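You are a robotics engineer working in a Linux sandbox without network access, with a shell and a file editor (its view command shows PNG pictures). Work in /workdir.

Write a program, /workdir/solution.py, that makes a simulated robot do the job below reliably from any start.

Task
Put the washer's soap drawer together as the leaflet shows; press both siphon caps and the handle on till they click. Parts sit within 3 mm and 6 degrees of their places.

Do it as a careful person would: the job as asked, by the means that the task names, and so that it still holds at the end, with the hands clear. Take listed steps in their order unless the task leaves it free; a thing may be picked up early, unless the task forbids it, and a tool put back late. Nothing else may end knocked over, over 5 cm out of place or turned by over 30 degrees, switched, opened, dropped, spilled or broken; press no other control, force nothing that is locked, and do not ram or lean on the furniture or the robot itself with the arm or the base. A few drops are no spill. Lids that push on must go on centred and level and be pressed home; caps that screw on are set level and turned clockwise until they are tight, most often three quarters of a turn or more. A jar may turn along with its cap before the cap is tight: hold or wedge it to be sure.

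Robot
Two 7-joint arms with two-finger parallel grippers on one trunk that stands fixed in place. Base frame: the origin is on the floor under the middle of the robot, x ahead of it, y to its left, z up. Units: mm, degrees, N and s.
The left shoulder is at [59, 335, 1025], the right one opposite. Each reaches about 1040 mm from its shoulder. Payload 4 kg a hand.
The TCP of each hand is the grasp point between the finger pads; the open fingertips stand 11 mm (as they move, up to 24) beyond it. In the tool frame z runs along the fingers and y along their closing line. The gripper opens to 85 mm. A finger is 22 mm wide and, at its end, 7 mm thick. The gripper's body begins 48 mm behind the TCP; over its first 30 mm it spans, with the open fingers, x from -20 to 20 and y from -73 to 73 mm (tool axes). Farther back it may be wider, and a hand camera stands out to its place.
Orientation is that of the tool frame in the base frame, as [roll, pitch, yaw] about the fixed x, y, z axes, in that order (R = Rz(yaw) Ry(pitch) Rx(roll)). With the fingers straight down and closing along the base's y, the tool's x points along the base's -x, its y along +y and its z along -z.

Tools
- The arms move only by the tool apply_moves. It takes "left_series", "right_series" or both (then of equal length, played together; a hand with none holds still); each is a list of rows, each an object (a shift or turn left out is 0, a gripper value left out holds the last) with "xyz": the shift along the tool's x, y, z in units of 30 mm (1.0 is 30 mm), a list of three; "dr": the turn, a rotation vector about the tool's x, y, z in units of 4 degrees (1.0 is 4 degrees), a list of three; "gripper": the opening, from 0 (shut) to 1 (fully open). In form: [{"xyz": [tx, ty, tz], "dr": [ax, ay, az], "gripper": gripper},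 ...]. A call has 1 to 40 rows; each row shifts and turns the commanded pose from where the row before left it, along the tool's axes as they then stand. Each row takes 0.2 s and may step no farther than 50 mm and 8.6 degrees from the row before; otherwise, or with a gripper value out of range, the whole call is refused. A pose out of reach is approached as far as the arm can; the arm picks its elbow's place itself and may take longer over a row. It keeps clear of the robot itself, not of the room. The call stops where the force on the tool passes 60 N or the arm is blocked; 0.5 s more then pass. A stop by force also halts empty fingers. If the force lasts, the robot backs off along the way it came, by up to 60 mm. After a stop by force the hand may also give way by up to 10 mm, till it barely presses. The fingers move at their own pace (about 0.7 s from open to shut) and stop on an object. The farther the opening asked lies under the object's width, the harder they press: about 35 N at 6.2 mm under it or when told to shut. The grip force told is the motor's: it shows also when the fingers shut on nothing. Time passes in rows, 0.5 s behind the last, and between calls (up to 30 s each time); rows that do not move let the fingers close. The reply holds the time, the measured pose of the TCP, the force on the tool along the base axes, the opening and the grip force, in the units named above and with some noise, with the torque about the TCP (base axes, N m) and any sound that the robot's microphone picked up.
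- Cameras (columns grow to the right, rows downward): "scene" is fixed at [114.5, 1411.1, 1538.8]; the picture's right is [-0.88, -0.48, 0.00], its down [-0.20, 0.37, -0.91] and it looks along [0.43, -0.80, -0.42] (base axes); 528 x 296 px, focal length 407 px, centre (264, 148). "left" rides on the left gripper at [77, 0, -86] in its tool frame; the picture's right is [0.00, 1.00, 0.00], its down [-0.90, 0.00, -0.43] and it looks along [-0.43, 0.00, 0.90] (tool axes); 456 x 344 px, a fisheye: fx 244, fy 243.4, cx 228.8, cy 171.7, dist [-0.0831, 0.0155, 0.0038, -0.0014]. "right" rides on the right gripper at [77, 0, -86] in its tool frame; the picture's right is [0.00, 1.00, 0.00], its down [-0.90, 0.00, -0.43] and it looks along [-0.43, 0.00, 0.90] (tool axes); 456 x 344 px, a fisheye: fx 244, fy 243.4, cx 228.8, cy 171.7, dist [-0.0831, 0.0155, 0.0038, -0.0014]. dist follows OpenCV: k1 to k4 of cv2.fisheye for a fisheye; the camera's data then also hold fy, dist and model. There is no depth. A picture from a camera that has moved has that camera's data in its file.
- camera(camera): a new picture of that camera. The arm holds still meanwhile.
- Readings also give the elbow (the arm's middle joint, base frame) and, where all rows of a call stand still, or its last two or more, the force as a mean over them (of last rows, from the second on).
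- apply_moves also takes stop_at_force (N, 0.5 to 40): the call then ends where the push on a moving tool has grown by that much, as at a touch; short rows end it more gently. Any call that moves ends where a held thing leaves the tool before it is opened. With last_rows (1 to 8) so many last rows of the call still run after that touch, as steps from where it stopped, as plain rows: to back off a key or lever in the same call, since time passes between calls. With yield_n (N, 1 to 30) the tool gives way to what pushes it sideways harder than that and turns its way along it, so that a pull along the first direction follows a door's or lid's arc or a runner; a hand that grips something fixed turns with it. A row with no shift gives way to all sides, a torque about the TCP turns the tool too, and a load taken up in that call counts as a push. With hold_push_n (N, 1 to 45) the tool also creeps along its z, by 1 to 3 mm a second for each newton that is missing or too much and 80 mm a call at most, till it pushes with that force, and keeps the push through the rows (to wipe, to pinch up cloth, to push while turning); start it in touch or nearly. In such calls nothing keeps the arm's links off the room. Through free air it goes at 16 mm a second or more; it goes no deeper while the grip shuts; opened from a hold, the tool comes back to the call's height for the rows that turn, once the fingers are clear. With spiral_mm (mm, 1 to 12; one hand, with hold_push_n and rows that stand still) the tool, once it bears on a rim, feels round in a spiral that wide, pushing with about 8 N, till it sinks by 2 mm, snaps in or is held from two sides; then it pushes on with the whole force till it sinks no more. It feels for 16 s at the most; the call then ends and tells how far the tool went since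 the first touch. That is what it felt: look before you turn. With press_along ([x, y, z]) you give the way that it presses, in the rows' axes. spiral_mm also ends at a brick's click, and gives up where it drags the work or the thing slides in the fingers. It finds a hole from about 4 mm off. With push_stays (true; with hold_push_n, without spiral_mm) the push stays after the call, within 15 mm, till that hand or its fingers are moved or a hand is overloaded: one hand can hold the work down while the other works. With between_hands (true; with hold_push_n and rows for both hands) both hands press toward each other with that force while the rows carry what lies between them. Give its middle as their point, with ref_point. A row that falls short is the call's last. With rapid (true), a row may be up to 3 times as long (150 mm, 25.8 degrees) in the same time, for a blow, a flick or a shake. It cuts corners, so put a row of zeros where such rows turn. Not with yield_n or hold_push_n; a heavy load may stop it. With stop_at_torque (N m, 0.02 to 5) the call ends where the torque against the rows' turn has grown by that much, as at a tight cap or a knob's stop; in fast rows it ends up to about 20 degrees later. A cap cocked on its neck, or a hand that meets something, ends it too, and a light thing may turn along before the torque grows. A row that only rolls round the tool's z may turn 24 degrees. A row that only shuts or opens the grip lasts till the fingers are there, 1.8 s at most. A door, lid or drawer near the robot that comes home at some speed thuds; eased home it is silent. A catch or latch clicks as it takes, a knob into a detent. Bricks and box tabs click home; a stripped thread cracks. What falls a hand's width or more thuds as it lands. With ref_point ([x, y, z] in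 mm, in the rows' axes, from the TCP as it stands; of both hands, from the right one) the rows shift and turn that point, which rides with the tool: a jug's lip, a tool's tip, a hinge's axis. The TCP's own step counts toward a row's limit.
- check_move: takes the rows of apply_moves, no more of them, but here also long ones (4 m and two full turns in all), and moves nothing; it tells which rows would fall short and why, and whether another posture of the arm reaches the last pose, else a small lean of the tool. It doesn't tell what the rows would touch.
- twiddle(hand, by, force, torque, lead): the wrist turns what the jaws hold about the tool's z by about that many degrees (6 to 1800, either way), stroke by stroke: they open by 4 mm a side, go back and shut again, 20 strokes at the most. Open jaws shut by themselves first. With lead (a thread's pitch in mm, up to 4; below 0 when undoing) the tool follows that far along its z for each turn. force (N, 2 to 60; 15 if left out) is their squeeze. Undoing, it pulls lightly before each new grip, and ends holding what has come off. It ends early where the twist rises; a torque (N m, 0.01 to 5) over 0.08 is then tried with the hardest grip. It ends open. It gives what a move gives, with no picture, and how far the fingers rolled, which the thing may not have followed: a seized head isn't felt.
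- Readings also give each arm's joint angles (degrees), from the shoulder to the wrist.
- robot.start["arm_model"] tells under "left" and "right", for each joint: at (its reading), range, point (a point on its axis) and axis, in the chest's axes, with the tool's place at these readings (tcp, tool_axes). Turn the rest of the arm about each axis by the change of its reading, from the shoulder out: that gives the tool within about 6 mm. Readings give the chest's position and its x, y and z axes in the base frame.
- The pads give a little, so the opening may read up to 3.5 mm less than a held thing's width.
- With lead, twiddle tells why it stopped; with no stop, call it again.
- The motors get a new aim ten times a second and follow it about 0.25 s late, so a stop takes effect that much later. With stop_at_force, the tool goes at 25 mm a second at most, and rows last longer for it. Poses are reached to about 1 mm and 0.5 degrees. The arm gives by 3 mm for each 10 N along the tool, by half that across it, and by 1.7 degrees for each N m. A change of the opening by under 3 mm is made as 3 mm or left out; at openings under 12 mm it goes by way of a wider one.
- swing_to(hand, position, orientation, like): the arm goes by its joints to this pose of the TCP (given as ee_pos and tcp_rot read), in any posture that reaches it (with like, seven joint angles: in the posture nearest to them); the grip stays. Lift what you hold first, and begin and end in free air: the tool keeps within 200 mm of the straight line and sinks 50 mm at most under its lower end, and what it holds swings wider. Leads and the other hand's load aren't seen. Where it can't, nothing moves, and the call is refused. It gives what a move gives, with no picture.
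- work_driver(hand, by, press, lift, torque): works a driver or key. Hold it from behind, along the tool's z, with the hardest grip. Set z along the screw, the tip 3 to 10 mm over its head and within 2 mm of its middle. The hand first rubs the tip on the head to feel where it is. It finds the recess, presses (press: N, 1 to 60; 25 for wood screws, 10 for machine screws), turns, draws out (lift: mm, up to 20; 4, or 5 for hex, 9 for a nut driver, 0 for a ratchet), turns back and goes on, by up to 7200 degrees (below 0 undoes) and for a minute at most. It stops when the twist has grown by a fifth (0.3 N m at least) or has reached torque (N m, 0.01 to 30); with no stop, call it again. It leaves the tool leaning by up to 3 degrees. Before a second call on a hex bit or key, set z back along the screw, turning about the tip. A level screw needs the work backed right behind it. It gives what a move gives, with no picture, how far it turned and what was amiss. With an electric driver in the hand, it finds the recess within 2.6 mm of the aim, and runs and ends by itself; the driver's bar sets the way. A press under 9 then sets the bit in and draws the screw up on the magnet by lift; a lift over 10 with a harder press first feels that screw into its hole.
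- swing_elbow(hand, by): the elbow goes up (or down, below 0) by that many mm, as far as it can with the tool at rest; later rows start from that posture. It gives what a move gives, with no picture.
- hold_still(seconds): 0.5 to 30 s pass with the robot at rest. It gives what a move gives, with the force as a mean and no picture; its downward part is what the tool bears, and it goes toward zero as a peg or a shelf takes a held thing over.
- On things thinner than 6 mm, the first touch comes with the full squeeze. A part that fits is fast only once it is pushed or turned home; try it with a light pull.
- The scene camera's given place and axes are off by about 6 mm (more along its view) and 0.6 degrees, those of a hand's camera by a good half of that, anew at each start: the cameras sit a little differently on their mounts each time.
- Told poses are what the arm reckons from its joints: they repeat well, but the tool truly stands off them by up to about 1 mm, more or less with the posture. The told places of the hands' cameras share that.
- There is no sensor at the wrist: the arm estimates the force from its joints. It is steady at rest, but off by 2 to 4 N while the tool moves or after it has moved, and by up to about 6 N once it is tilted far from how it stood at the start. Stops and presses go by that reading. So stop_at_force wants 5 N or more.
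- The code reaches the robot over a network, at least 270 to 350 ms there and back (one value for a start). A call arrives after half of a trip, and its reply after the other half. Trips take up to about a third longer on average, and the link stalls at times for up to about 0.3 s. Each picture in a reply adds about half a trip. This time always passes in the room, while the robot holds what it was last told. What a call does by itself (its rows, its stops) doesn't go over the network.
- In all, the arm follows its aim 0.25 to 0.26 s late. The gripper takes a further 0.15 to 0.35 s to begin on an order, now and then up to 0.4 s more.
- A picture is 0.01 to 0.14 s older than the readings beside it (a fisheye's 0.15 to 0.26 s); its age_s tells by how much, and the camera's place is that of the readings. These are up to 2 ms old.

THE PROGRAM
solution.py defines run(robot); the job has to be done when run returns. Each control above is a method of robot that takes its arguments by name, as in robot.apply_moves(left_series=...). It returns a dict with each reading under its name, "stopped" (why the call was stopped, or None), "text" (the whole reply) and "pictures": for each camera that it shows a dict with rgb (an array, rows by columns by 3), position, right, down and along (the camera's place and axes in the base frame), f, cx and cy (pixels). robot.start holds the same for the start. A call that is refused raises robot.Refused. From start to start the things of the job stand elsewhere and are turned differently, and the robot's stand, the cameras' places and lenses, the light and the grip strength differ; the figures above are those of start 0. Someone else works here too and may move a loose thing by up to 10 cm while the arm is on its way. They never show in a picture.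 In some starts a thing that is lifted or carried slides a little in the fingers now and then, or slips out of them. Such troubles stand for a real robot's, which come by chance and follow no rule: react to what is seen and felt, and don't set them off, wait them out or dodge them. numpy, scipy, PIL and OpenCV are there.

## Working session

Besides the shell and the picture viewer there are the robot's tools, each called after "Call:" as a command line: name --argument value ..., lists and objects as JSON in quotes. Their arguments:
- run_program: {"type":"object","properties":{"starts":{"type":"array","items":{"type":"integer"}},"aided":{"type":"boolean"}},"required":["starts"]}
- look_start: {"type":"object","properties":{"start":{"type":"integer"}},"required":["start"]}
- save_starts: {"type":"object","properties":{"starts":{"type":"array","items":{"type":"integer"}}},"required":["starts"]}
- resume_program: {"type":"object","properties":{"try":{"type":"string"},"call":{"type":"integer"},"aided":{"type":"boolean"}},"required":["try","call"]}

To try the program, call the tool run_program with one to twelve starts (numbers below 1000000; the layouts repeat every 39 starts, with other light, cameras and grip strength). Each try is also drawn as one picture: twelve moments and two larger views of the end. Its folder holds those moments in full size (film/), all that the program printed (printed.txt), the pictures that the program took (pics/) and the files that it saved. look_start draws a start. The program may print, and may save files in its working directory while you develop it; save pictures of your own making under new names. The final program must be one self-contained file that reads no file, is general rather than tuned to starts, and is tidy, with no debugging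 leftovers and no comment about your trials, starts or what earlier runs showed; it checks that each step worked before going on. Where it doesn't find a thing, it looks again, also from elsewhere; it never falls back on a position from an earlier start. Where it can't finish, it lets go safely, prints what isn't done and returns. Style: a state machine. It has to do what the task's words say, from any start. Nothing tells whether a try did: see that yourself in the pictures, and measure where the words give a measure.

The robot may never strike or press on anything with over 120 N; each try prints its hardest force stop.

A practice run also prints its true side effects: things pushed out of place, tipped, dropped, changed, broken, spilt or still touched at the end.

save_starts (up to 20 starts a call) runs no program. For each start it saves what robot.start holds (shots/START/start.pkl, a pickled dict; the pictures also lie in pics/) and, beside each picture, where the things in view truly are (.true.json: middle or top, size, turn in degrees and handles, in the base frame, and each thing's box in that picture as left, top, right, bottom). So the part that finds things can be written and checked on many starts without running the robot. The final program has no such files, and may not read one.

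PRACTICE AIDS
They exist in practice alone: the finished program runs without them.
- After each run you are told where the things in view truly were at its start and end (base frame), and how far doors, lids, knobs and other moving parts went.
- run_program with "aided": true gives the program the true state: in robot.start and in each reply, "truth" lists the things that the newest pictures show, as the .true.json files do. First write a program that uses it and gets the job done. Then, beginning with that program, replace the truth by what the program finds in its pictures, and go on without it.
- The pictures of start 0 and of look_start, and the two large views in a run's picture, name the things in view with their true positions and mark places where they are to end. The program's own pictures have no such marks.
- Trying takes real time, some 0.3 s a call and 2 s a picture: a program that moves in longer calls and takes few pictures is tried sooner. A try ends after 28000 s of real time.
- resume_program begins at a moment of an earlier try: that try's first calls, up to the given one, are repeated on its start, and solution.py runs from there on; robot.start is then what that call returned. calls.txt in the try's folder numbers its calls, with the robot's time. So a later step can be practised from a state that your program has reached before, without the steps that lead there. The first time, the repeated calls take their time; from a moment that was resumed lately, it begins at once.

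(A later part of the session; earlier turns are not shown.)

Call:
run_program --starts '[320,351,345,315,342,349,314,321,327,313,335,331]' --aided true

```text
start 320: the program ran to its end; ended at 1354 s after 494 calls; force stops 0; side effects: soapdrawer siphon0 on the floor; picture: runs/063_start320/film.png
truly, at the start (base frame, mm): long divider middle [528.0, 30.0, 785.0], turned -90.0 degrees; short divider middle [713.0, -160.0, 784.0], turned -90.0 degrees; gel flap middle [713.0, -240.0, 784.0], turned -90.0 degrees; sieve middle [613.0, -160.0, 784.0], turned -90.0 degrees; short divider middle [613.0, -240.0, 784.0], turned -90.0 degrees; softener cover middle [555.0, 223.0, 763.0], turned 4.0 degrees; front panel middle [678.0, 350.0, 790.0], turned 180.0 degrees; siphon cap middle [591.0, -281.0, 761.0], turned 134.0 degrees; siphon cap middle [649.0, -210.0, 761.0], turned 18.0 degrees; drawer handle middle [588.0, 299.0, 758.0], turned -13.0 degrees; soap drawer job board middle [628.0, 50.0, 752.0], turned -90.0 degrees; soap drawer shell middle [683.0, 34.0, 778.0], turned -90.0 degrees
truly, at the end (base frame, mm): long divider middle [528.0, 30.0, 785.0], turned -90.0 degrees; short divider middle [713.0, -160.0, 784.0], turned -90.0 degrees; gel flap middle [713.0, -240.0, 784.0], turned -90.0 degrees; sieve middle [613.0, -160.0, 784.0], turned -90.0 degrees; short divider middle [613.0, -240.0, 784.0], turned -90.0 degrees; softener cover middle [555.0, 223.0, 763.0], turned 4.0 degrees; front panel middle [678.0, 350.0, 790.0], turned 180.0 degrees; siphon cap middle [776.0, -680.0, 11.0], turned -116.0 degrees; siphon cap middle [649.0, 80.0, 775.0], turned 45.0 degrees; drawer handle middle [588.0, 299.0, 758.0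], turned -13.0 degrees
set_down: the siphon cap left the fingers
take_stock: the siphon cap is nowhere to be seen
take_stock: the siphon cap is nowhere to be seen
take_stock: the siphon cap is nowhere to be seen
take_stock: the siphon cap is nowhere to be seen
take_stock: the siphon cap is nowhere to be seen
take_stock: the siphon cap is nowhere to be seen
take_stock: the siphon cap is nowhere to be seen
take_stock: the siphon cap is nowhere to be seen
take_stock: the siphon cap is nowhere to be seen
Not done: siphon cap, long divider, short divider, short divider, sieve, gel flap, softener cover, front panel, handle

start 351: the program ran to its end; ended at 1085 s after 467 calls; force stops 0; side effects: none; picture: runs/063_start351/film.png
truly, at the start (base frame, mm): long divider middle [528.0, 80.0, 785.0], turned -90.0 degrees; short divider middle [713.0, -110.0, 784.0], turned -90.0 degrees; gel flap middle [713.0, -190.0, 784.0], turned -90.0 degrees; sieve middle [613.0, -110.0, 784.0], turned -90.0 degrees; short divider middle [613.0, -190.0, 784.0], turned -90.0 degrees; softener cover middle [526.0, 282.0, 763.0], turned -107.0 degrees; front panel middle [678.0, 400.0, 790.0], turned 180.0 degrees; siphon cap middle [507.0, -72.0, 761.0], turned 44.0 degrees; siphon cap middle [785.0, -229.0, 756.0], turned -40.0 degrees; drawer handle middle [720.0, 464.0, 751.0], turned 160.0 degrees; soap drawer job board middle [628.0, 100.0, 752.0], turned -90.0 degrees; soap drawer shell middle [683.0, 84.0, 778.0], turned -90.0 degrees
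truly, at the end (base frame, mm): long divider middle [683.0, 78.0, 789.0], turned -90.0 degrees; short divider middle [649.0, 99.0, 788.0], turned -90.0 degrees; gel flap middle [717.0, 118.0, 788.0], turned -89.0 degrees; sieve middle [717.0, -6.0, 788.0], turned -90.0 degrees; short divider middle [650.0, 29.0, 788.0], turned -90.0 degrees; softener cover middle [649.0, 149.0, 813.0], turned -90.0 degrees; front panel middle [684.0, 208.0, 790.0], turned -180.0 degrees; siphon cap middle [649.0, 129.0, 775.0], turned 11.0 degrees; siphon cap middle [650.0, 64.0, 775.0], turned 56.0 degrees; drawer handle middle [684.0, 227.0, 795.0], turned -180.0 degrees
The drawer is put together.

start 345: the program ran to its end; ended at 1198 s after 515 calls; force stops 0; side effects: none; picture: runs/063_start345/film.png
truly, at the start (base frame, mm): long divider middle [528.0, 80.0, 785.0], turned -90.0 degrees; short divider middle [713.0, -110.0, 784.0], turned -90.0 degrees; gel flap middle [713.0, -190.0, 784.0], turned -90.0 degrees; sieve middle [613.0, -110.0, 784.0], turned -90.0 degrees; short divider middle [613.0, -190.0, 784.0], turned -90.0 degrees; softener cover middle [541.0, 290.0, 763.0], turned -54.0 degrees; front panel middle [678.0, 400.0, 790.0], turned 180.0 degrees; siphon cap middle [572.0, -3.0, 761.0], turned 129.0 degrees; siphon cap middle [740.0, -232.0, 761.0], turned -79.0 degrees; drawer handle middle [724.0, 280.0, 761.0], turned -9.0 degrees; soap drawer job board middle [628.0, 100.0, 752.0], turned -90.0 degrees; soap drawer shell middle [683.0, 84.0, 778.0], turned -90.0 degrees
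truly, at the end (base frame, mm): long divider middle [684.0, 79.0, 789.0], turned -90.0 degrees; short divider middle [650.0, 99.0, 788.0], turned -90.0 degrees; gel flap middle [718.0, 119.0, 788.0], turned -89.0 degrees; sieve middle [717.0, -7.0, 788.0], turned -89.0 degrees; short divider middle [650.0, 29.0, 788.0], turned -90.0 degrees; softener cover middle [650.0, 149.0, 813.0], turned -90.0 degrees; front panel middle [684.0, 208.0, 790.0], turned -180.0 degrees; siphon cap middle [650.0, 129.0, 775.0], turned 107.0 degrees; siphon cap middle [650.0, 64.0, 775.0], turned 106.0 degrees; drawer handle middle [684.0, 227.0, 795.0], turned -180.0 degrees
The drawer is put together.

start 315: the program ran to its end; ended at 1163 s after 483 calls; force stops 0; side effects: none; picture: runs/063_start315/film.png
truly, at the start (base frame, mm): long divider middle [528.0, -20.0, 785.0], turned -90.0 degrees; short divider middle [713.0, -210.0, 784.0], turned -90.0 degrees; gel flap middle [713.0, -290.0, 784.0], turned -90.0 degrees; sieve middle [613.0, -210.0, 784.0], turned -90.0 degrees; short divider middle [613.0, -290.0, 784.0], turned -90.0 degrees; softener cover middle [539.0, 190.0, 763.0], turned 68.0 degrees; front panel middle [678.0, 300.0, 790.0], turned 180.0 degrees; siphon cap middle [619.0, -360.0, 751.0], turned 2.0 degrees; siphon cap middle [673.0, -242.0, 761.0], turned -2.0 degrees; drawer handle middle [528.0, 344.0, 757.0], turned -167.0 degrees; soap drawer job board middle [628.0, 0.0, 752.0], turned -90.0 degrees; soap drawer shell middle [683.0, -16.0, 778.0], turned -90.0 degrees; soap drawer leaflet middle [888.0, -21.0, 873.0], turned -90.0 degrees
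truly, at the end (base frame, mm): long divider middle [683.0, -22.0, 789.0], turned -90.0 degrees; short divider middle [649.0, -2.0, 788.0], turned -90.0 degrees; gel flap middle [718.0, 18.0, 788.0], turned -89.0 degrees; sieve middle [716.0, -106.0, 788.0], turned -90.0 degrees; short divider middle [649.0, -71.0, 788.0], turned -91.0 degrees; softener cover middle [650.0, 48.0, 813.0], turned -90.0 degrees; front panel middle [684.0, 108.0, 790.0], turned 180.0 degrees; siphon cap middle [649.0, -36.0, 775.0], turned 101.0 degrees; siphon cap middle [649.0, 29.0, 775.0], turned -16.0 degrees; drawer handle middle [684.0, 126.0, 795.0], turned 180.0 degrees
The drawer is put together.

start 342: the program ran to its end; ended at 555 s after 182 calls; force stops 0; side effects: none; picture: runs/063_start342/film.png
truly, at the start (base frame, mm): long divider middle [528.0, -70.0, 785.0], turned -90.0 degrees; short divider middle [713.0, -260.0, 784.0], turned -90.0 degrees; gel flap middle [713.0, -340.0, 784.0], turned -90.0 degrees; sieve middle [613.0, -260.0, 784.0], turned -90.0 degrees; short divider middle [613.0, -340.0, 784.0], turned -90.0 degrees; softener cover middle [547.0, 150.0, 763.0], turned -47.0 degrees; front panel middle [678.0, 250.0, 790.0], turned 180.0 degrees; siphon cap middle [799.0, -277.0, 751.0], turned 50.0 degrees; siphon cap middle [532.0, -368.0, 761.0], turned 57.0 degrees; drawer handle middle [536.0, 300.0, 756.0], turned -57.0 degrees; soap drawer job board middle [628.0, -50.0, 752.0], turned -90.0 degrees; soap drawer shell middle [683.0, -66.0, 778.0], turned -90.0 degrees
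truly, at the end (base frame, mm): long divider middle [528.0, -70.0, 785.0], turned -90.0 degrees; short divider middle [713.0, -260.0, 784.0], turned -90.0 degrees; gel flap middle [713.0, -340.0, 784.0], turned -90.0 degrees; sieve middle [613.0, -260.0, 784.0], turned -90.0 degrees; short divider middle [613.0, -340.0, 784.0], turned -90.0 degrees; softener cover middle [547.0, 150.0, 763.0], turned -47.0 degrees; front panel middle [678.0, 250.0, 790.0], turned 180.0 degrees; siphon cap middle [810.0, -273.0, 751.0], turned 64.0 degrees; siphon cap middle [532.0, -368.0, 761.0], turned 57.0 degrees; drawer handle middle [536.0, 300.0, 756.0], turned -57.0 degrees
choose_grip: there is no way to take the siphon cap
choose_grip: there is no way to take the siphon cap
choose_grip: there is no way to take the siphon cap
choose_grip: there is no way to take the siphon cap
choose_grip: there is no way to take the siphon cap
choose_grip: there is no way to take the siphon cap
choose_grip: there is no way to take the siphon cap
choose_grip: there is no way to take the siphon cap
choose_grip: there is no way to take the siphon cap
choose_grip: there is no way to take the siphon cap
Not done: siphon cap, siphon cap, long divider, short divider, short divider, sieve, gel flap, softener cover, front panel, handle

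start 349: the program ran to its end; ended at 1677 s after 666 calls; force stops 0; side effects: none; picture: runs/063_start349/film.png
truly, at the start (base frame, mm): long divider middle [378.0, 30.0, 785.0], turned -90.0 degrees; short divider middle [563.0, -160.0, 784.0], turned -90.0 degrees; gel flap middle [563.0, -240.0, 784.0], turned -90.0 degrees; sieve middle [463.0, -160.0, 784.0], turned -90.0 degrees; short divider middle [463.0, -240.0, 784.0], turned -90.0 degrees; softener cover middle [370.0, 333.0, 763.0], turned 104.0 degrees; front panel middle [528.0, 350.0, 790.0], turned 180.0 degrees; siphon cap middle [540.0, -273.0, 761.0], turned -155.0 degrees; siphon cap middle [425.0, 27.0, 761.0], turned 64.0 degrees; drawer handle middle [426.0, 189.0, 758.0], turned -78.0 degrees; soap drawer shell middle [533.0, 34.0, 778.0], turned -90.0 degrees; soap drawer job board middle [478.0, 50.0, 752.0], turned -90.0 degrees; soap drawer leaflet middle [738.0, 38.0, 873.0], turned -89.0 degrees
truly, at the end (base frame, mm): long divider middle [533.0, 28.0, 789.0], turned -90.0 degrees; short divider middle [499.0, 49.0, 788.0], turned 89.0 degrees; gel flap middle [567.0, 68.0, 788.0], turned -90.0 degrees; sieve middle [567.0, -56.0, 788.0], turned -90.0 degrees; short divider middle [499.0, -21.0, 788.0], turned 89.0 degrees; softener cover middle [500.0, 99.0, 813.0], turned -90.0 degrees; front panel middle [534.0, 158.0, 790.0], turned 180.0 degrees; siphon cap middle [499.0, 14.0, 775.0], turned 29.0 degrees; siphon cap middle [499.0, 79.0, 775.0], turned -43.0 degrees; drawer handle middle [534.0, 176.0, 795.0], turned 180.0 degrees
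set_down: the siphon cap left the fingers
set_down: the siphon cap left the fingers
aim: the gel flap left the fingers
back_out: the gel flap does not go in
back_out: the gel flap does not go in
The drawer is put together.

start 314: the program ran to its end; ended at 1230 s after 529 calls; force stops 0; side effects: none; picture: runs/063_start314/film.png
truly, at the start (base frame, mm): long divider middle [528.0, -70.0, 785.0], turned -90.0 degrees; short divider middle [713.0, -260.0, 784.0], turned -90.0 degrees; gel flap middle [713.0, -340.0, 784.0], turned -90.0 degrees; sieve middle [613.0, -260.0, 784.0], turned -90.0 degrees; short divider middle [613.0, -340.0, 784.0], turned -90.0 degrees; softener cover middle [533.0, 176.0, 763.0], turned -90.0 degrees; front panel middle [678.0, 250.0, 790.0], turned 180.0 degrees; siphon cap middle [560.0, -289.0, 761.0], turned -13.0 degrees; siphon cap middle [498.0, -422.0, 751.0], turned -52.0 degrees; drawer handle middle [729.0, 304.0, 753.0], turned -13.0 degrees; soap drawer job board middle [628.0, -50.0, 752.0], turned -90.0 degrees; soap drawer shell middle [683.0, -66.0, 778.0], turned -90.0 degrees
truly, at the end (base frame, mm): long divider middle [684.0, -71.0, 789.0], turned -90.0 degrees; short divider middle [650.0, -51.0, 788.0], turned -90.0 degrees; gel flap middle [718.0, -31.0, 788.0], turned -89.0 degrees; sieve middle [718.0, -156.0, 788.0], turned -90.0 degrees; short divider middle [650.0, -121.0, 788.0], turned -90.0 degrees; softener cover middle [650.0, -1.0, 813.0], turned -89.0 degrees; front panel middle [684.0, 58.0, 790.0], turned -180.0 degrees; siphon cap middle [650.0, -21.0, 775.0], turned 170.0 degrees; siphon cap middle [650.0, -86.0, 775.0], turned 1.0 degrees;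 drawer handle middle [684.0, 77.0, 795.0], turned -180.0 degrees
reach: the siphon cap is not where it was
The drawer is put together.

start 321: the program ran to its end; ended at 1179 s after 495 calls; force stops 0; side effects: none; picture: runs/063_start321/film.png
truly, at the start (base frame, mm): long divider middle [528.0, -120.0, 785.0], turned -90.0 degrees; short divider middle [713.0, -310.0, 784.0], turned -90.0 degrees; gel flap middle [713.0, -390.0, 784.0], turned -90.0 degrees; sieve middle [613.0, -310.0, 784.0], turned -90.0 degrees; short divider middle [613.0, -390.0, 784.0], turned -90.0 degrees; softener cover middle [532.0, 183.0, 763.0], turned 177.0 degrees; front panel middle [678.0, 200.0, 790.0], turned 180.0 degrees; siphon cap middle [687.0, -423.0, 761.0], turned 16.0 degrees; siphon cap middle [723.0, -358.0, 761.0], turned -159.0 degrees; drawer handle middle [716.0, 71.0, 758.0], turned 178.0 degrees; soap drawer shell middle [683.0, -116.0, 778.0], turned -90.0 degrees; soap drawer job board middle [628.0, -100.0, 752.0], turned -90.0 degrees
truly, at the end (base frame, mm): long divider middle [683.0, -122.0, 789.0], turned -90.0 degrees; short divider middle [649.0, -101.0, 788.0], turned -90.0 degrees; gel flap middle [717.0, -81.0, 788.0], turned -89.0 degrees; sieve middle [717.0, -206.0, 788.0], turned -90.0 degrees; short divider middle [649.0, -171.0, 788.0], turned -90.0 degrees; softener cover middle [649.0, -51.0, 813.0], turned -90.0 degrees; front panel middle [684.0, 8.0, 790.0], turned 180.0 degrees; siphon cap middle [649.0, -71.0, 775.0], turned 118.0 degrees; siphon cap middle [649.0, -136.0, 775.0], turned -19.0 degrees; drawer handle middle [684.0, 27.0, 795.0], turned 180.0 degrees
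take: the short divider left the fingers
The drawer is put together.

start 327: the program ran to its end; ended at 1024 s after 432 calls; force stops 0; side effects: none; picture: runs/063_start327/film.png
truly, at the start (base frame, mm): long divider middle [528.0, -20.0, 785.0], turned -90.0 degrees; short divider middle [713.0, -210.0, 784.0], turned -90.0 degrees; gel flap middle [713.0, -290.0, 784.0], turned -90.0 degrees; sieve middle [613.0, -210.0, 784.0], turned -90.0 degrees; short divider middle [613.0, -290.0, 784.0], turned -90.0 degrees; softener cover middle [535.0, 169.0, 763.0], turned -69.0 degrees; front panel middle [678.0, 300.0, 790.0], turned 180.0 degrees; siphon cap middle [582.0, -362.0, 751.0], turned -89.0 degrees; siphon cap middle [493.0, -172.0, 761.0], turned 147.0 degrees; drawer handle middle [552.0, 315.0, 758.0], turned -109.0 degrees; soap drawer job board middle [628.0, 0.0, 752.0], turned -90.0 degrees; soap drawer shell middle [683.0, -16.0, 778.0], turned -90.0 degrees; soap drawer leaflet middle [885.0, 0.0, 873.0], turned -90.0 degrees
truly, at the end (base frame, mm): long divider middle [683.0, -21.0, 789.0], turned -90.0 degrees; short divider middle [649.0, -1.0, 788.0], turned -90.0 degrees; gel flap middle [718.0, 19.0, 788.0], turned -90.0 degrees; sieve middle [716.0, -107.0, 788.0], turned -90.0 degrees; short divider middle [649.0, -71.0, 788.0], turned -91.0 degrees; softener cover middle [650.0, 49.0, 813.0], turned -90.0 degrees; front panel middle [685.0, 108.0, 790.0], turned 180.0 degrees; siphon cap middle [650.0, 29.0, 775.0], turned -150.0 degrees; siphon cap middle [650.0, -36.0, 775.0], turned 90.0 degrees; drawer handle middle [685.0, 127.0, 795.0], turned 180.0 degrees
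The drawer is put together.

start 313: the program ran to its end; ended at 1201 s after 515 calls; force stops 0; side effects: none; picture: runs/063_start313/film.png
truly, at the start (base frame, mm): long divider middle [528.0, -70.0, 785.0], turned -90.0 degrees; short divider middle [713.0, -260.0, 784.0], turned -90.0 degrees; gel flap middle [713.0, -340.0, 784.0], turned -90.0 degrees; sieve middle [613.0, -260.0, 784.0], turned -90.0 degrees; short divider middle [613.0, -340.0, 784.0], turned -90.0 degrees; softener cover middle [543.0, 149.0, 763.0], turned -144.0 degrees; front panel middle [678.0, 250.0, 790.0], turned 180.0 degrees; siphon cap middle [568.0, 19.0, 761.0], turned -14.0 degrees; siphon cap middle [636.0, -417.0, 751.0], turned 21.0 degrees; drawer handle middle [737.0, 159.0, 758.0], turned 94.0 degrees; soap drawer job board middle [628.0, -50.0, 752.0], turned -90.0 degrees; soap drawer shell middle [683.0, -66.0, 778.0], turned -90.0 degrees
truly, at the end (base frame, mm): long divider middle [683.0, -71.0, 789.0], turned -90.0 degrees; short divider middle [649.0, -51.0, 788.0], turned -91.0 degrees; gel flap middle [717.0, -31.0, 788.0], turned -90.0 degrees; sieve middle [717.0, -157.0, 788.0], turned -90.0 degrees; short divider middle [649.0, -121.0, 788.0], turned -90.0 degrees; softener cover middle [650.0, -1.0, 813.0], turned -90.0 degrees; front panel middle [685.0, 58.0, 790.0], turned 180.0 degrees; siphon cap middle [650.0, -21.0, 775.0], turned 42.0 degrees; siphon cap middle [650.0, -86.0, 775.0], turned -76.0 degrees; drawer handle middle [685.0, 77.0, 795.0], turned 180.0 degrees
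The drawer is put together.

start 335: the program ran to its end; ended at 1549 s after 615 calls; force stops 0; side effects: none; picture: runs/063_start335/film.png
truly, at the start (base frame, mm): long divider middle [478.0, 30.0, 785.0], turned -90.0 degrees; short divider middle [663.0, -160.0, 784.0], turned -90.0 degrees; gel flap middle [663.0, -240.0, 784.0], turned -90.0 degrees; sieve middle [563.0, -160.0, 784.0], turned -90.0 degrees; short divider middle [563.0, -240.0, 784.0], turned -90.0 degrees; softener cover middle [515.0, 238.0, 763.0], turned 10.0 degrees; front panel middle [628.0, 350.0, 790.0], turned 180.0 degrees; siphon cap middle [500.0, -194.0, 761.0], turned -13.0 degrees; siphon cap middle [535.0, -119.0, 761.0], turned 76.0 degrees; drawer handle middle [710.0, 319.0, 758.0], turned 180.0 degrees; soap drawer shell middle [633.0, 34.0, 778.0], turned -90.0 degrees; soap drawer job board middle [578.0, 50.0, 752.0], turned -90.0 degrees
truly, at the end (base frame, mm): long divider middle [633.0, 29.0, 789.0], turned -90.0 degrees; short divider middle [599.0, 49.0, 788.0], turned -90.0 degrees; gel flap middle [667.0, 69.0, 788.0], turned -90.0 degrees; sieve middle [667.0, -56.0, 788.0], turned -90.0 degrees; short divider middle [599.0, -21.0, 788.0], turned -90.0 degrees; softener cover middle [598.0, 98.0, 813.0], turned -90.0 degrees; front panel middle [633.0, 158.0, 790.0], turned -180.0 degrees; siphon cap middle [599.0, 14.0, 775.0], turned 119.0 degrees; siphon cap middle [599.0, 79.0, 775.0], turned 107.0 degrees; drawer handle middle [633.0, 176.0, 795.0], turned -180.0 degrees
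aim: the siphon cap left the fingers
take: the handle left the fingers
The drawer is put together.

start 331: the program ran to its end; ended at 1183 s after 489 calls; force stops 0; side effects: none; picture: runs/063_start331/film.png
truly, at the start (base frame, mm): long divider middle [478.0, -120.0, 785.0], turned -90.0 degrees; short divider middle [663.0, -310.0, 784.0], turned -90.0 degrees; gel flap middle [663.0, -390.0, 784.0], turned -90.0 degrees; sieve middle [563.0, -310.0, 784.0], turned -90.0 degrees; short divider middle [563.0, -390.0, 784.0], turned -90.0 degrees; softener cover middle [516.0, 81.0, 763.0], turned -124.0 degrees; front panel middle [628.0, 200.0, 790.0], turned 180.0 degrees; siphon cap middle [510.0, -473.0, 751.0], turned -134.0 degrees; siphon cap middle [573.0, -466.0, 751.0], turned -149.0 degrees; drawer handle middle [482.0, 202.0, 758.0], turned 115.0 degrees; soap drawer job board middle [578.0, -100.0, 752.0], turned -90.0 degrees; soap drawer shell middle [633.0, -116.0, 778.0], turned -90.0 degrees
truly, at the end (base frame, mm): long divider middle [634.0, -121.0, 789.0], turned -90.0 degrees; short divider middle [600.0, -101.0, 788.0], turned -90.0 degrees; gel flap middle [668.0, -81.0, 788.0], turned -90.0 degrees; sieve middle [667.0, -206.0, 788.0], turned -90.0 degrees; short divider middle [600.0, -171.0, 788.0], turned -90.0 degrees; softener cover middle [600.0, -51.0, 813.0], turned -90.0 degrees; front panel middle [634.0, 8.0, 790.0], turned -180.0 degrees; siphon cap middle [600.0, -71.0, 775.0], turned 43.0 degrees; siphon cap middle [600.0, -136.0, 775.0], turned -109.0 degrees; drawer handle middle [634.0, 27.0, 795.0], turned 180.0 degrees
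The drawer is put together.
```

```bash
cd /workdir/dev; ./lg 063_start320 "== find \[" 220 | head -60; echo ======; ./lg 063_start342 "== take_stock" 220 | head -70
```

```text
== find [siphon cap] t=84 cpu=74 views=12 call=37
  spot siphon cap True [21.6, -258.9, 11] [-0, 1, 0.01] [0.86] [-0, 0.6, -0.4] [12, 13]
  bore 12 0.0
  bore 13 1.0
  plan right shift w 22.0 tilts [1, 0] slack [35, 25] room [8, 8] to [-49, -266, 11]
== reach [siphon cap] t=126 cpu=90 views=14 call=43
  reach [0.9] [0, -0, 0.4, 0.3, -0.3, -0] [0.1, 0.2, -0.2]
   call r 7 s11 F [-1, 0, -1] open 21.1 39.9  
== find [siphon cap] t=192 cpu=90 views=15 call=63
  spot siphon cap True [-55.1, -248.3, 11] [-0, 1, 0.01] [0.93] [-0.7, 0.3, -0.3] [15, 16]
  bore 15 0.0
  bore 16 1.0
  plan right shift w 22.0 tilts [47, 45] slack [21, 8] room [2.9, 8] to [-58, -250, 0]
== reach [siphon cap] t=203 cpu=105 views=17 call=70
  reach [0.93] [-0.1, -0, -0.1, 0.1, 0.3, 0] [-0.7, 0.3, -0.3]
   call r 7 s11 F [1, 1, -2] open 22.1 39.8  
== find [siphon cap] t=253 cpu=106 views=18 call=87
  spot siphon cap True [-58.3, -249.6, 18.9] [-0, -0, -1] [0.96] [0.2, 1, -0.5] [18, 19]
  bore 18 1.0
  bore 19 1.0
  plan right final w 22.0 tilts [10, 10] slack [23, 22] room [8, 6.8] to [21, 30, 6]
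== reach [siphon cap] t=265 cpu=108 views=20 call=94
  reach [0.91] [0.4, 0.2, 0.2, -0.1, 0, -0] [0.1, 0.6, -0.3]
   call r 7 s11 F [1, 0, -1] open 22.1 40.2  
== aim [siphon cap] t=286 cpu=108 views=21 call=103
  gauge siphon cap 0.83 moved [0.1, -0.4, 0.4, 0, -0.8, 0] to place [1.2, -0.5, 37.9, 0.3, -1, -0] shell [0, -0, 0, -0, -0, -0] [-0.6, -0, -0.4] [21, 22]
== fit [siphon cap] t=302 cpu=111 views=23 call=110
   call r 3  F [1, 1, 0] open 22.1 39.7 [0.9, -0.6, 31.9, 0.2, -0.5, -0] 
   call r 3  F [1, 1, 0] open 21.6 40.2 [-0.6, -0.2, 31.4, -0.1, 0.2, -0.1] 
   call r 12 s12 F [1, 1, 1] open 21.6 40.8 [0.1, -0.3, 15.6, -0.1, 0.2, -0.1] 
   call r 8 s14 F [0, -1, 3] open 21.6 39.5 [0.7, 0.3, 1.8, 0, 0.1, -0.1] 
== press [siphon cap] t=312 cpu=111 views=23 call=114
   call r 3  F [-2, -2, 7] open 21.6 39.7 [0.7, 0.2, 1.7, -0.1, 0.1, -0.1] 
   call r 3  F [-1, -2, 10] open 21.6 39.8 [0.8, 0.3, 1.7, 0.1, -0.1, -0.1] 
   call r 3  F [-3, -3, 14] open 21.6 39.8 [0.9, 0.3, 1.6, 0.1, -0.2, -0.1] 
   call r 3  F [-3, -3, 17] open 21.6 39.9 [1.1, 0.4, 1.5, 0.2, -0.4, -0] 
   call r 3  F [-2, -3, 20] open 21.6 40.2 [1, 0.4, 1.5, 0.3, -0.5, -0] 
   call r 3  F [-3, -3, 22] open 21.6 39.6 [0.8, 0.2, 0.1, 0.3, -0.7, -0] heard: snap
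== check [siphon cap] t=330 cpu=111 views=23 call=125
  gauge siphon cap 0.76 moved [-0.5, -0.3, -0.1, -0.3, 0.1, 0] to place [-0.5, -0.3, -0, -0.3, 0.1, -0] shell [0, -0, -0, -0, -0, 0] [-0.4, -0.8, -0.3] [23, 24]
== find [siphon cap] t=330 cpu=112 views=25 call=127
  spot siphon cap True [-36.4, -330.7, 11.1] [-0, 1, 0] [0.89] [-0.1, -0.2, -0.3] [25, 26]
  bore 25 0.0
  bore 26 1.0
  plan right shift w 22.0 tilts [38, 52] slack [3, 3] room [8, 8] to [-58, -250, 0]
== reach [siphon cap] t=355 cpu=114 views=27 call=136
  reach [0.88] [0.1, 0, 0.2, -0, 0.2, 0] [-0.4, -0.2, -0.3]
   call r 7 s11 F [-1, -0, -2] open 21.6 40.0  
   call r 40  F [0, 1, -2] open 0.0 32.4  stopped in row 1 (right hand): the held thing left the tool; the commanded pose is now the measured one
!! set_down: the siphon cap left the fingers
   call r 4  F [-0, 2, -0] open 0.0 32.0  heard: thud
== find [siphon cap] t=393 cpu=115 views=28 call=151
  spot short divider True [-14.3, -289.6, 34.2] [-0.01, -0, -1] [0.89] [0.1, -0, -0.2] [28, 29]
  spot siphon cap False [-36.6, -331.2, 10.9]  [0] [-58.3, -361.6, -14.4] [28, 29]
== look_round [siphon cap] t=405 cpu=117 views=30 call=157
  spot siphon cap False None  [0]  [28, 29, 30, 31]
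== search [siphon cap] t=428 cpu=121 views=33 call=167
  spot front panel True [50.2, 299.8, 40.6] [-0, 0, -1] [0.94] [0.3, -0.7, 0.2] [33, 34, 35, 36]
  spot long divider True [-100.4, -20.3, 35.5] [-0, -0.01, -1] [0.83] [-0.6, -0.6, 0.1] [33, 34, 35, 36]
  spot softener cover True [-72.5, 173.9, 13.2] [0.01, 0.04, -1] [0.9] [0.5, 0.5, -0.2] [33, 34, 35, 36]
======
  spot front panel True [50, 299.8, 41] [0, 0, -1] [0.88] [-0.6, -0.4, 0.3] [2, 3, 4, 5]
  spot long divider True [-100.4, -20.4, 35.8] [-0, -0.01, -1] [0.83] [-0.9, -0.5, 0.1] [2, 3, 4, 5]
  spot short divider True [84.6, -209.8, 33.6] [-0, 0, -1] [0.86] [-0.9, 0, -1.1] [2, 3, 4, 5]
  spot short divider True [-14.7, -289.8, 34.2] [0, 0.01, -1] [0.91] [-0.2, 0.1, -0.6] [2, 3, 4, 5]
  spot gel flap True [85.1, -289.3, 33.9] [0, 0.01, -1] [0.94] [-0.4, 0.6, -0.9] [2, 3, 4, 5]
  spot sieve True [-15.2, -210.1, 35.3] [0, -0, -1] [0.65, 0.65, 0.34, 0.31, 0.34, 0.33, 0.35] [-0.7, -0.2, 0.5] [2, 3, 4, 5]
  spot softener cover True [-80.1, 199.6, 13] [-0, 0.01, -1] [0.79, 0.65, 0.8, 0.8, 0.65, 0.8] [0.3, -0.5, -0.7] [2, 3, 4, 5]
  spot handle True [-92.2, 350.8, 6.5] [-0.17, -0.98, -0.13] [0, 0, 0.75, 0.41, 0.51, 0.74, 0.5, 0.58] [-0.8, 0.6, -0.2] [2, 3, 4, 5]
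  spot siphon cap True [171, -226.6, 0.9] [0, 1, -0] [0.85, 0.91, 0.85, 0.89, 0.85, 0.9] [-0.5, 0.3, -0.9] [2, 3, 4, 5]
  spot siphon cap True [-96.6, -317.2, 11] [0, 1, 0] [0.85, 0.89, 0.86, 0.86, 0.89, 0.88] [-1.1, 0.7, -0.7] [2, 3, 4, 5]
== find [siphon cap] t=90 cpu=88 views=12 call=39
  spot siphon cap True [170.9, -226.4, 1.1] [-0, 1, -0] [0.97] [-0.6, 0.4, -0.6] [12, 13]
  bore 12 0.0
  bore 13 0.87
  plan right shift w 0 tilts [15, 15] slack [20, 10] room [3.5, 5.2] to [176, -219, 1]
== shove [siphon cap] t=143 cpu=94 views=14 call=48
   call r 8 s12 F [-2, 0, -0] open 0.0 25.1  
== find [siphon cap] t=178 cpu=94 views=14 call=60
  spot siphon cap True [190, -229.3, 1.1] [-0, 1, -0] [0.96] [-0.5, 0.6, -0.7] [14, 15]
  bore 14 0.0
  bore 15 1.0
  plan right shift w 0 tilts [30, 30] slack [8, 3] room [3.3, 3.3] to [144, -219, 1]
== shove [siphon cap] t=189 cpu=99 views=16 call=66
   call r 11 s12 F [3, -0, 2] open 0.0 24.6  
== find [siphon cap] t=219 cpu=99 views=16 call=78
  spot siphon cap False [161.3, -230, 4.1]  [0.49] [-1.2, -6.1, 2.4] [16, 17]
== look_round [siphon cap] t=230 cpu=101 views=18 call=84
  spot siphon cap True [162.6, -223.7, 1.4] [-0, 1, -0] [0.57, 0.9, 0.78, 0.9, 0.78, 0.78, 0.78] [0.1, 0.2, -0.4] [16, 17, 18, 19]
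  bore 16 0.0
  bore 17 1.0
  bore 18 0.0
  bore 19 0.0
  bore 20 0.0
  plan right shift w 0 tilts [15, 15] slack [14, 4] room [1.5, 8] to [166, -215, 1]
== shove [siphon cap] t=249 cpu=112 views=21 call=93
   call r 8 s12 F [-0, -1, -1] open 0.0 24.8  
== find [siphon cap] t=282 cpu=112 views=21 call=104
  spot siphon cap True [181.7, -222.5, 1] [-0, 1, -0] [0.92] [-0.8, 0.4, -0.8] [21, 22]
  bore 21 0.0
  bore 22 1.0
!! choose_grip: there is no way to take the siphon cap
== find [siphon cap] t=294 cpu=119 views=23 call=110
  spot siphon cap True [181.7, -222.8, 1] [-0, 1, -0] [0.88] [-0.8, 0, -0.8] [23, 24]
  bore 23 0.0
  bore 24 1.0
!! choose_grip: there is no way to take the siphon cap
== find [siphon cap] t=317 cpu=126 views=25 call=116
  spot siphon cap True [181.8, -222.7, 1] [-0, 1, -0.01] [0.93] [-0.7, 0.1, -0.8] [25, 26]
  bore 25 0.0
  bore 26 1.0
!! choose_grip: there is no way to take the siphon cap
== find [siphon cap] t=340 cpu=133 views=27 call=122
  spot siphon cap True [181.6, -222.6, 1] [0, 1, 0] [0.96] [-0.9, 0.3, -0.8] [27, 28]
  bore 27 0.0
  bore 28 1.0
!! choose_grip: there is no way to take the siphon cap
== find [siphon cap] t=361 cpu=140 views=29 call=128
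  spot siphon cap True [181.9, -222.5, 1.2] [-0, 1, -0] [0.9] [-0.6, 0.4, -0.6] [29, 30]
  bore 29 0.0
  bore 30 1.0
!! choose_grip: there is no way to take the siphon cap
== find [siphon cap] t=385 cpu=148 views=31 call=134
  spot siphon cap True [181.6, -222.7, 1.5] [0, 1, -0] [0.92] [-0.9, 0.2, -0.3] [31, 32]
  bore 31 0.0
  bore 32 0.42
  bore 31 0.0
  bore 32 0.42
  bore 33 1.0
  bore 34 0.0
!! choose_grip: there is no way to take the siphon cap
```

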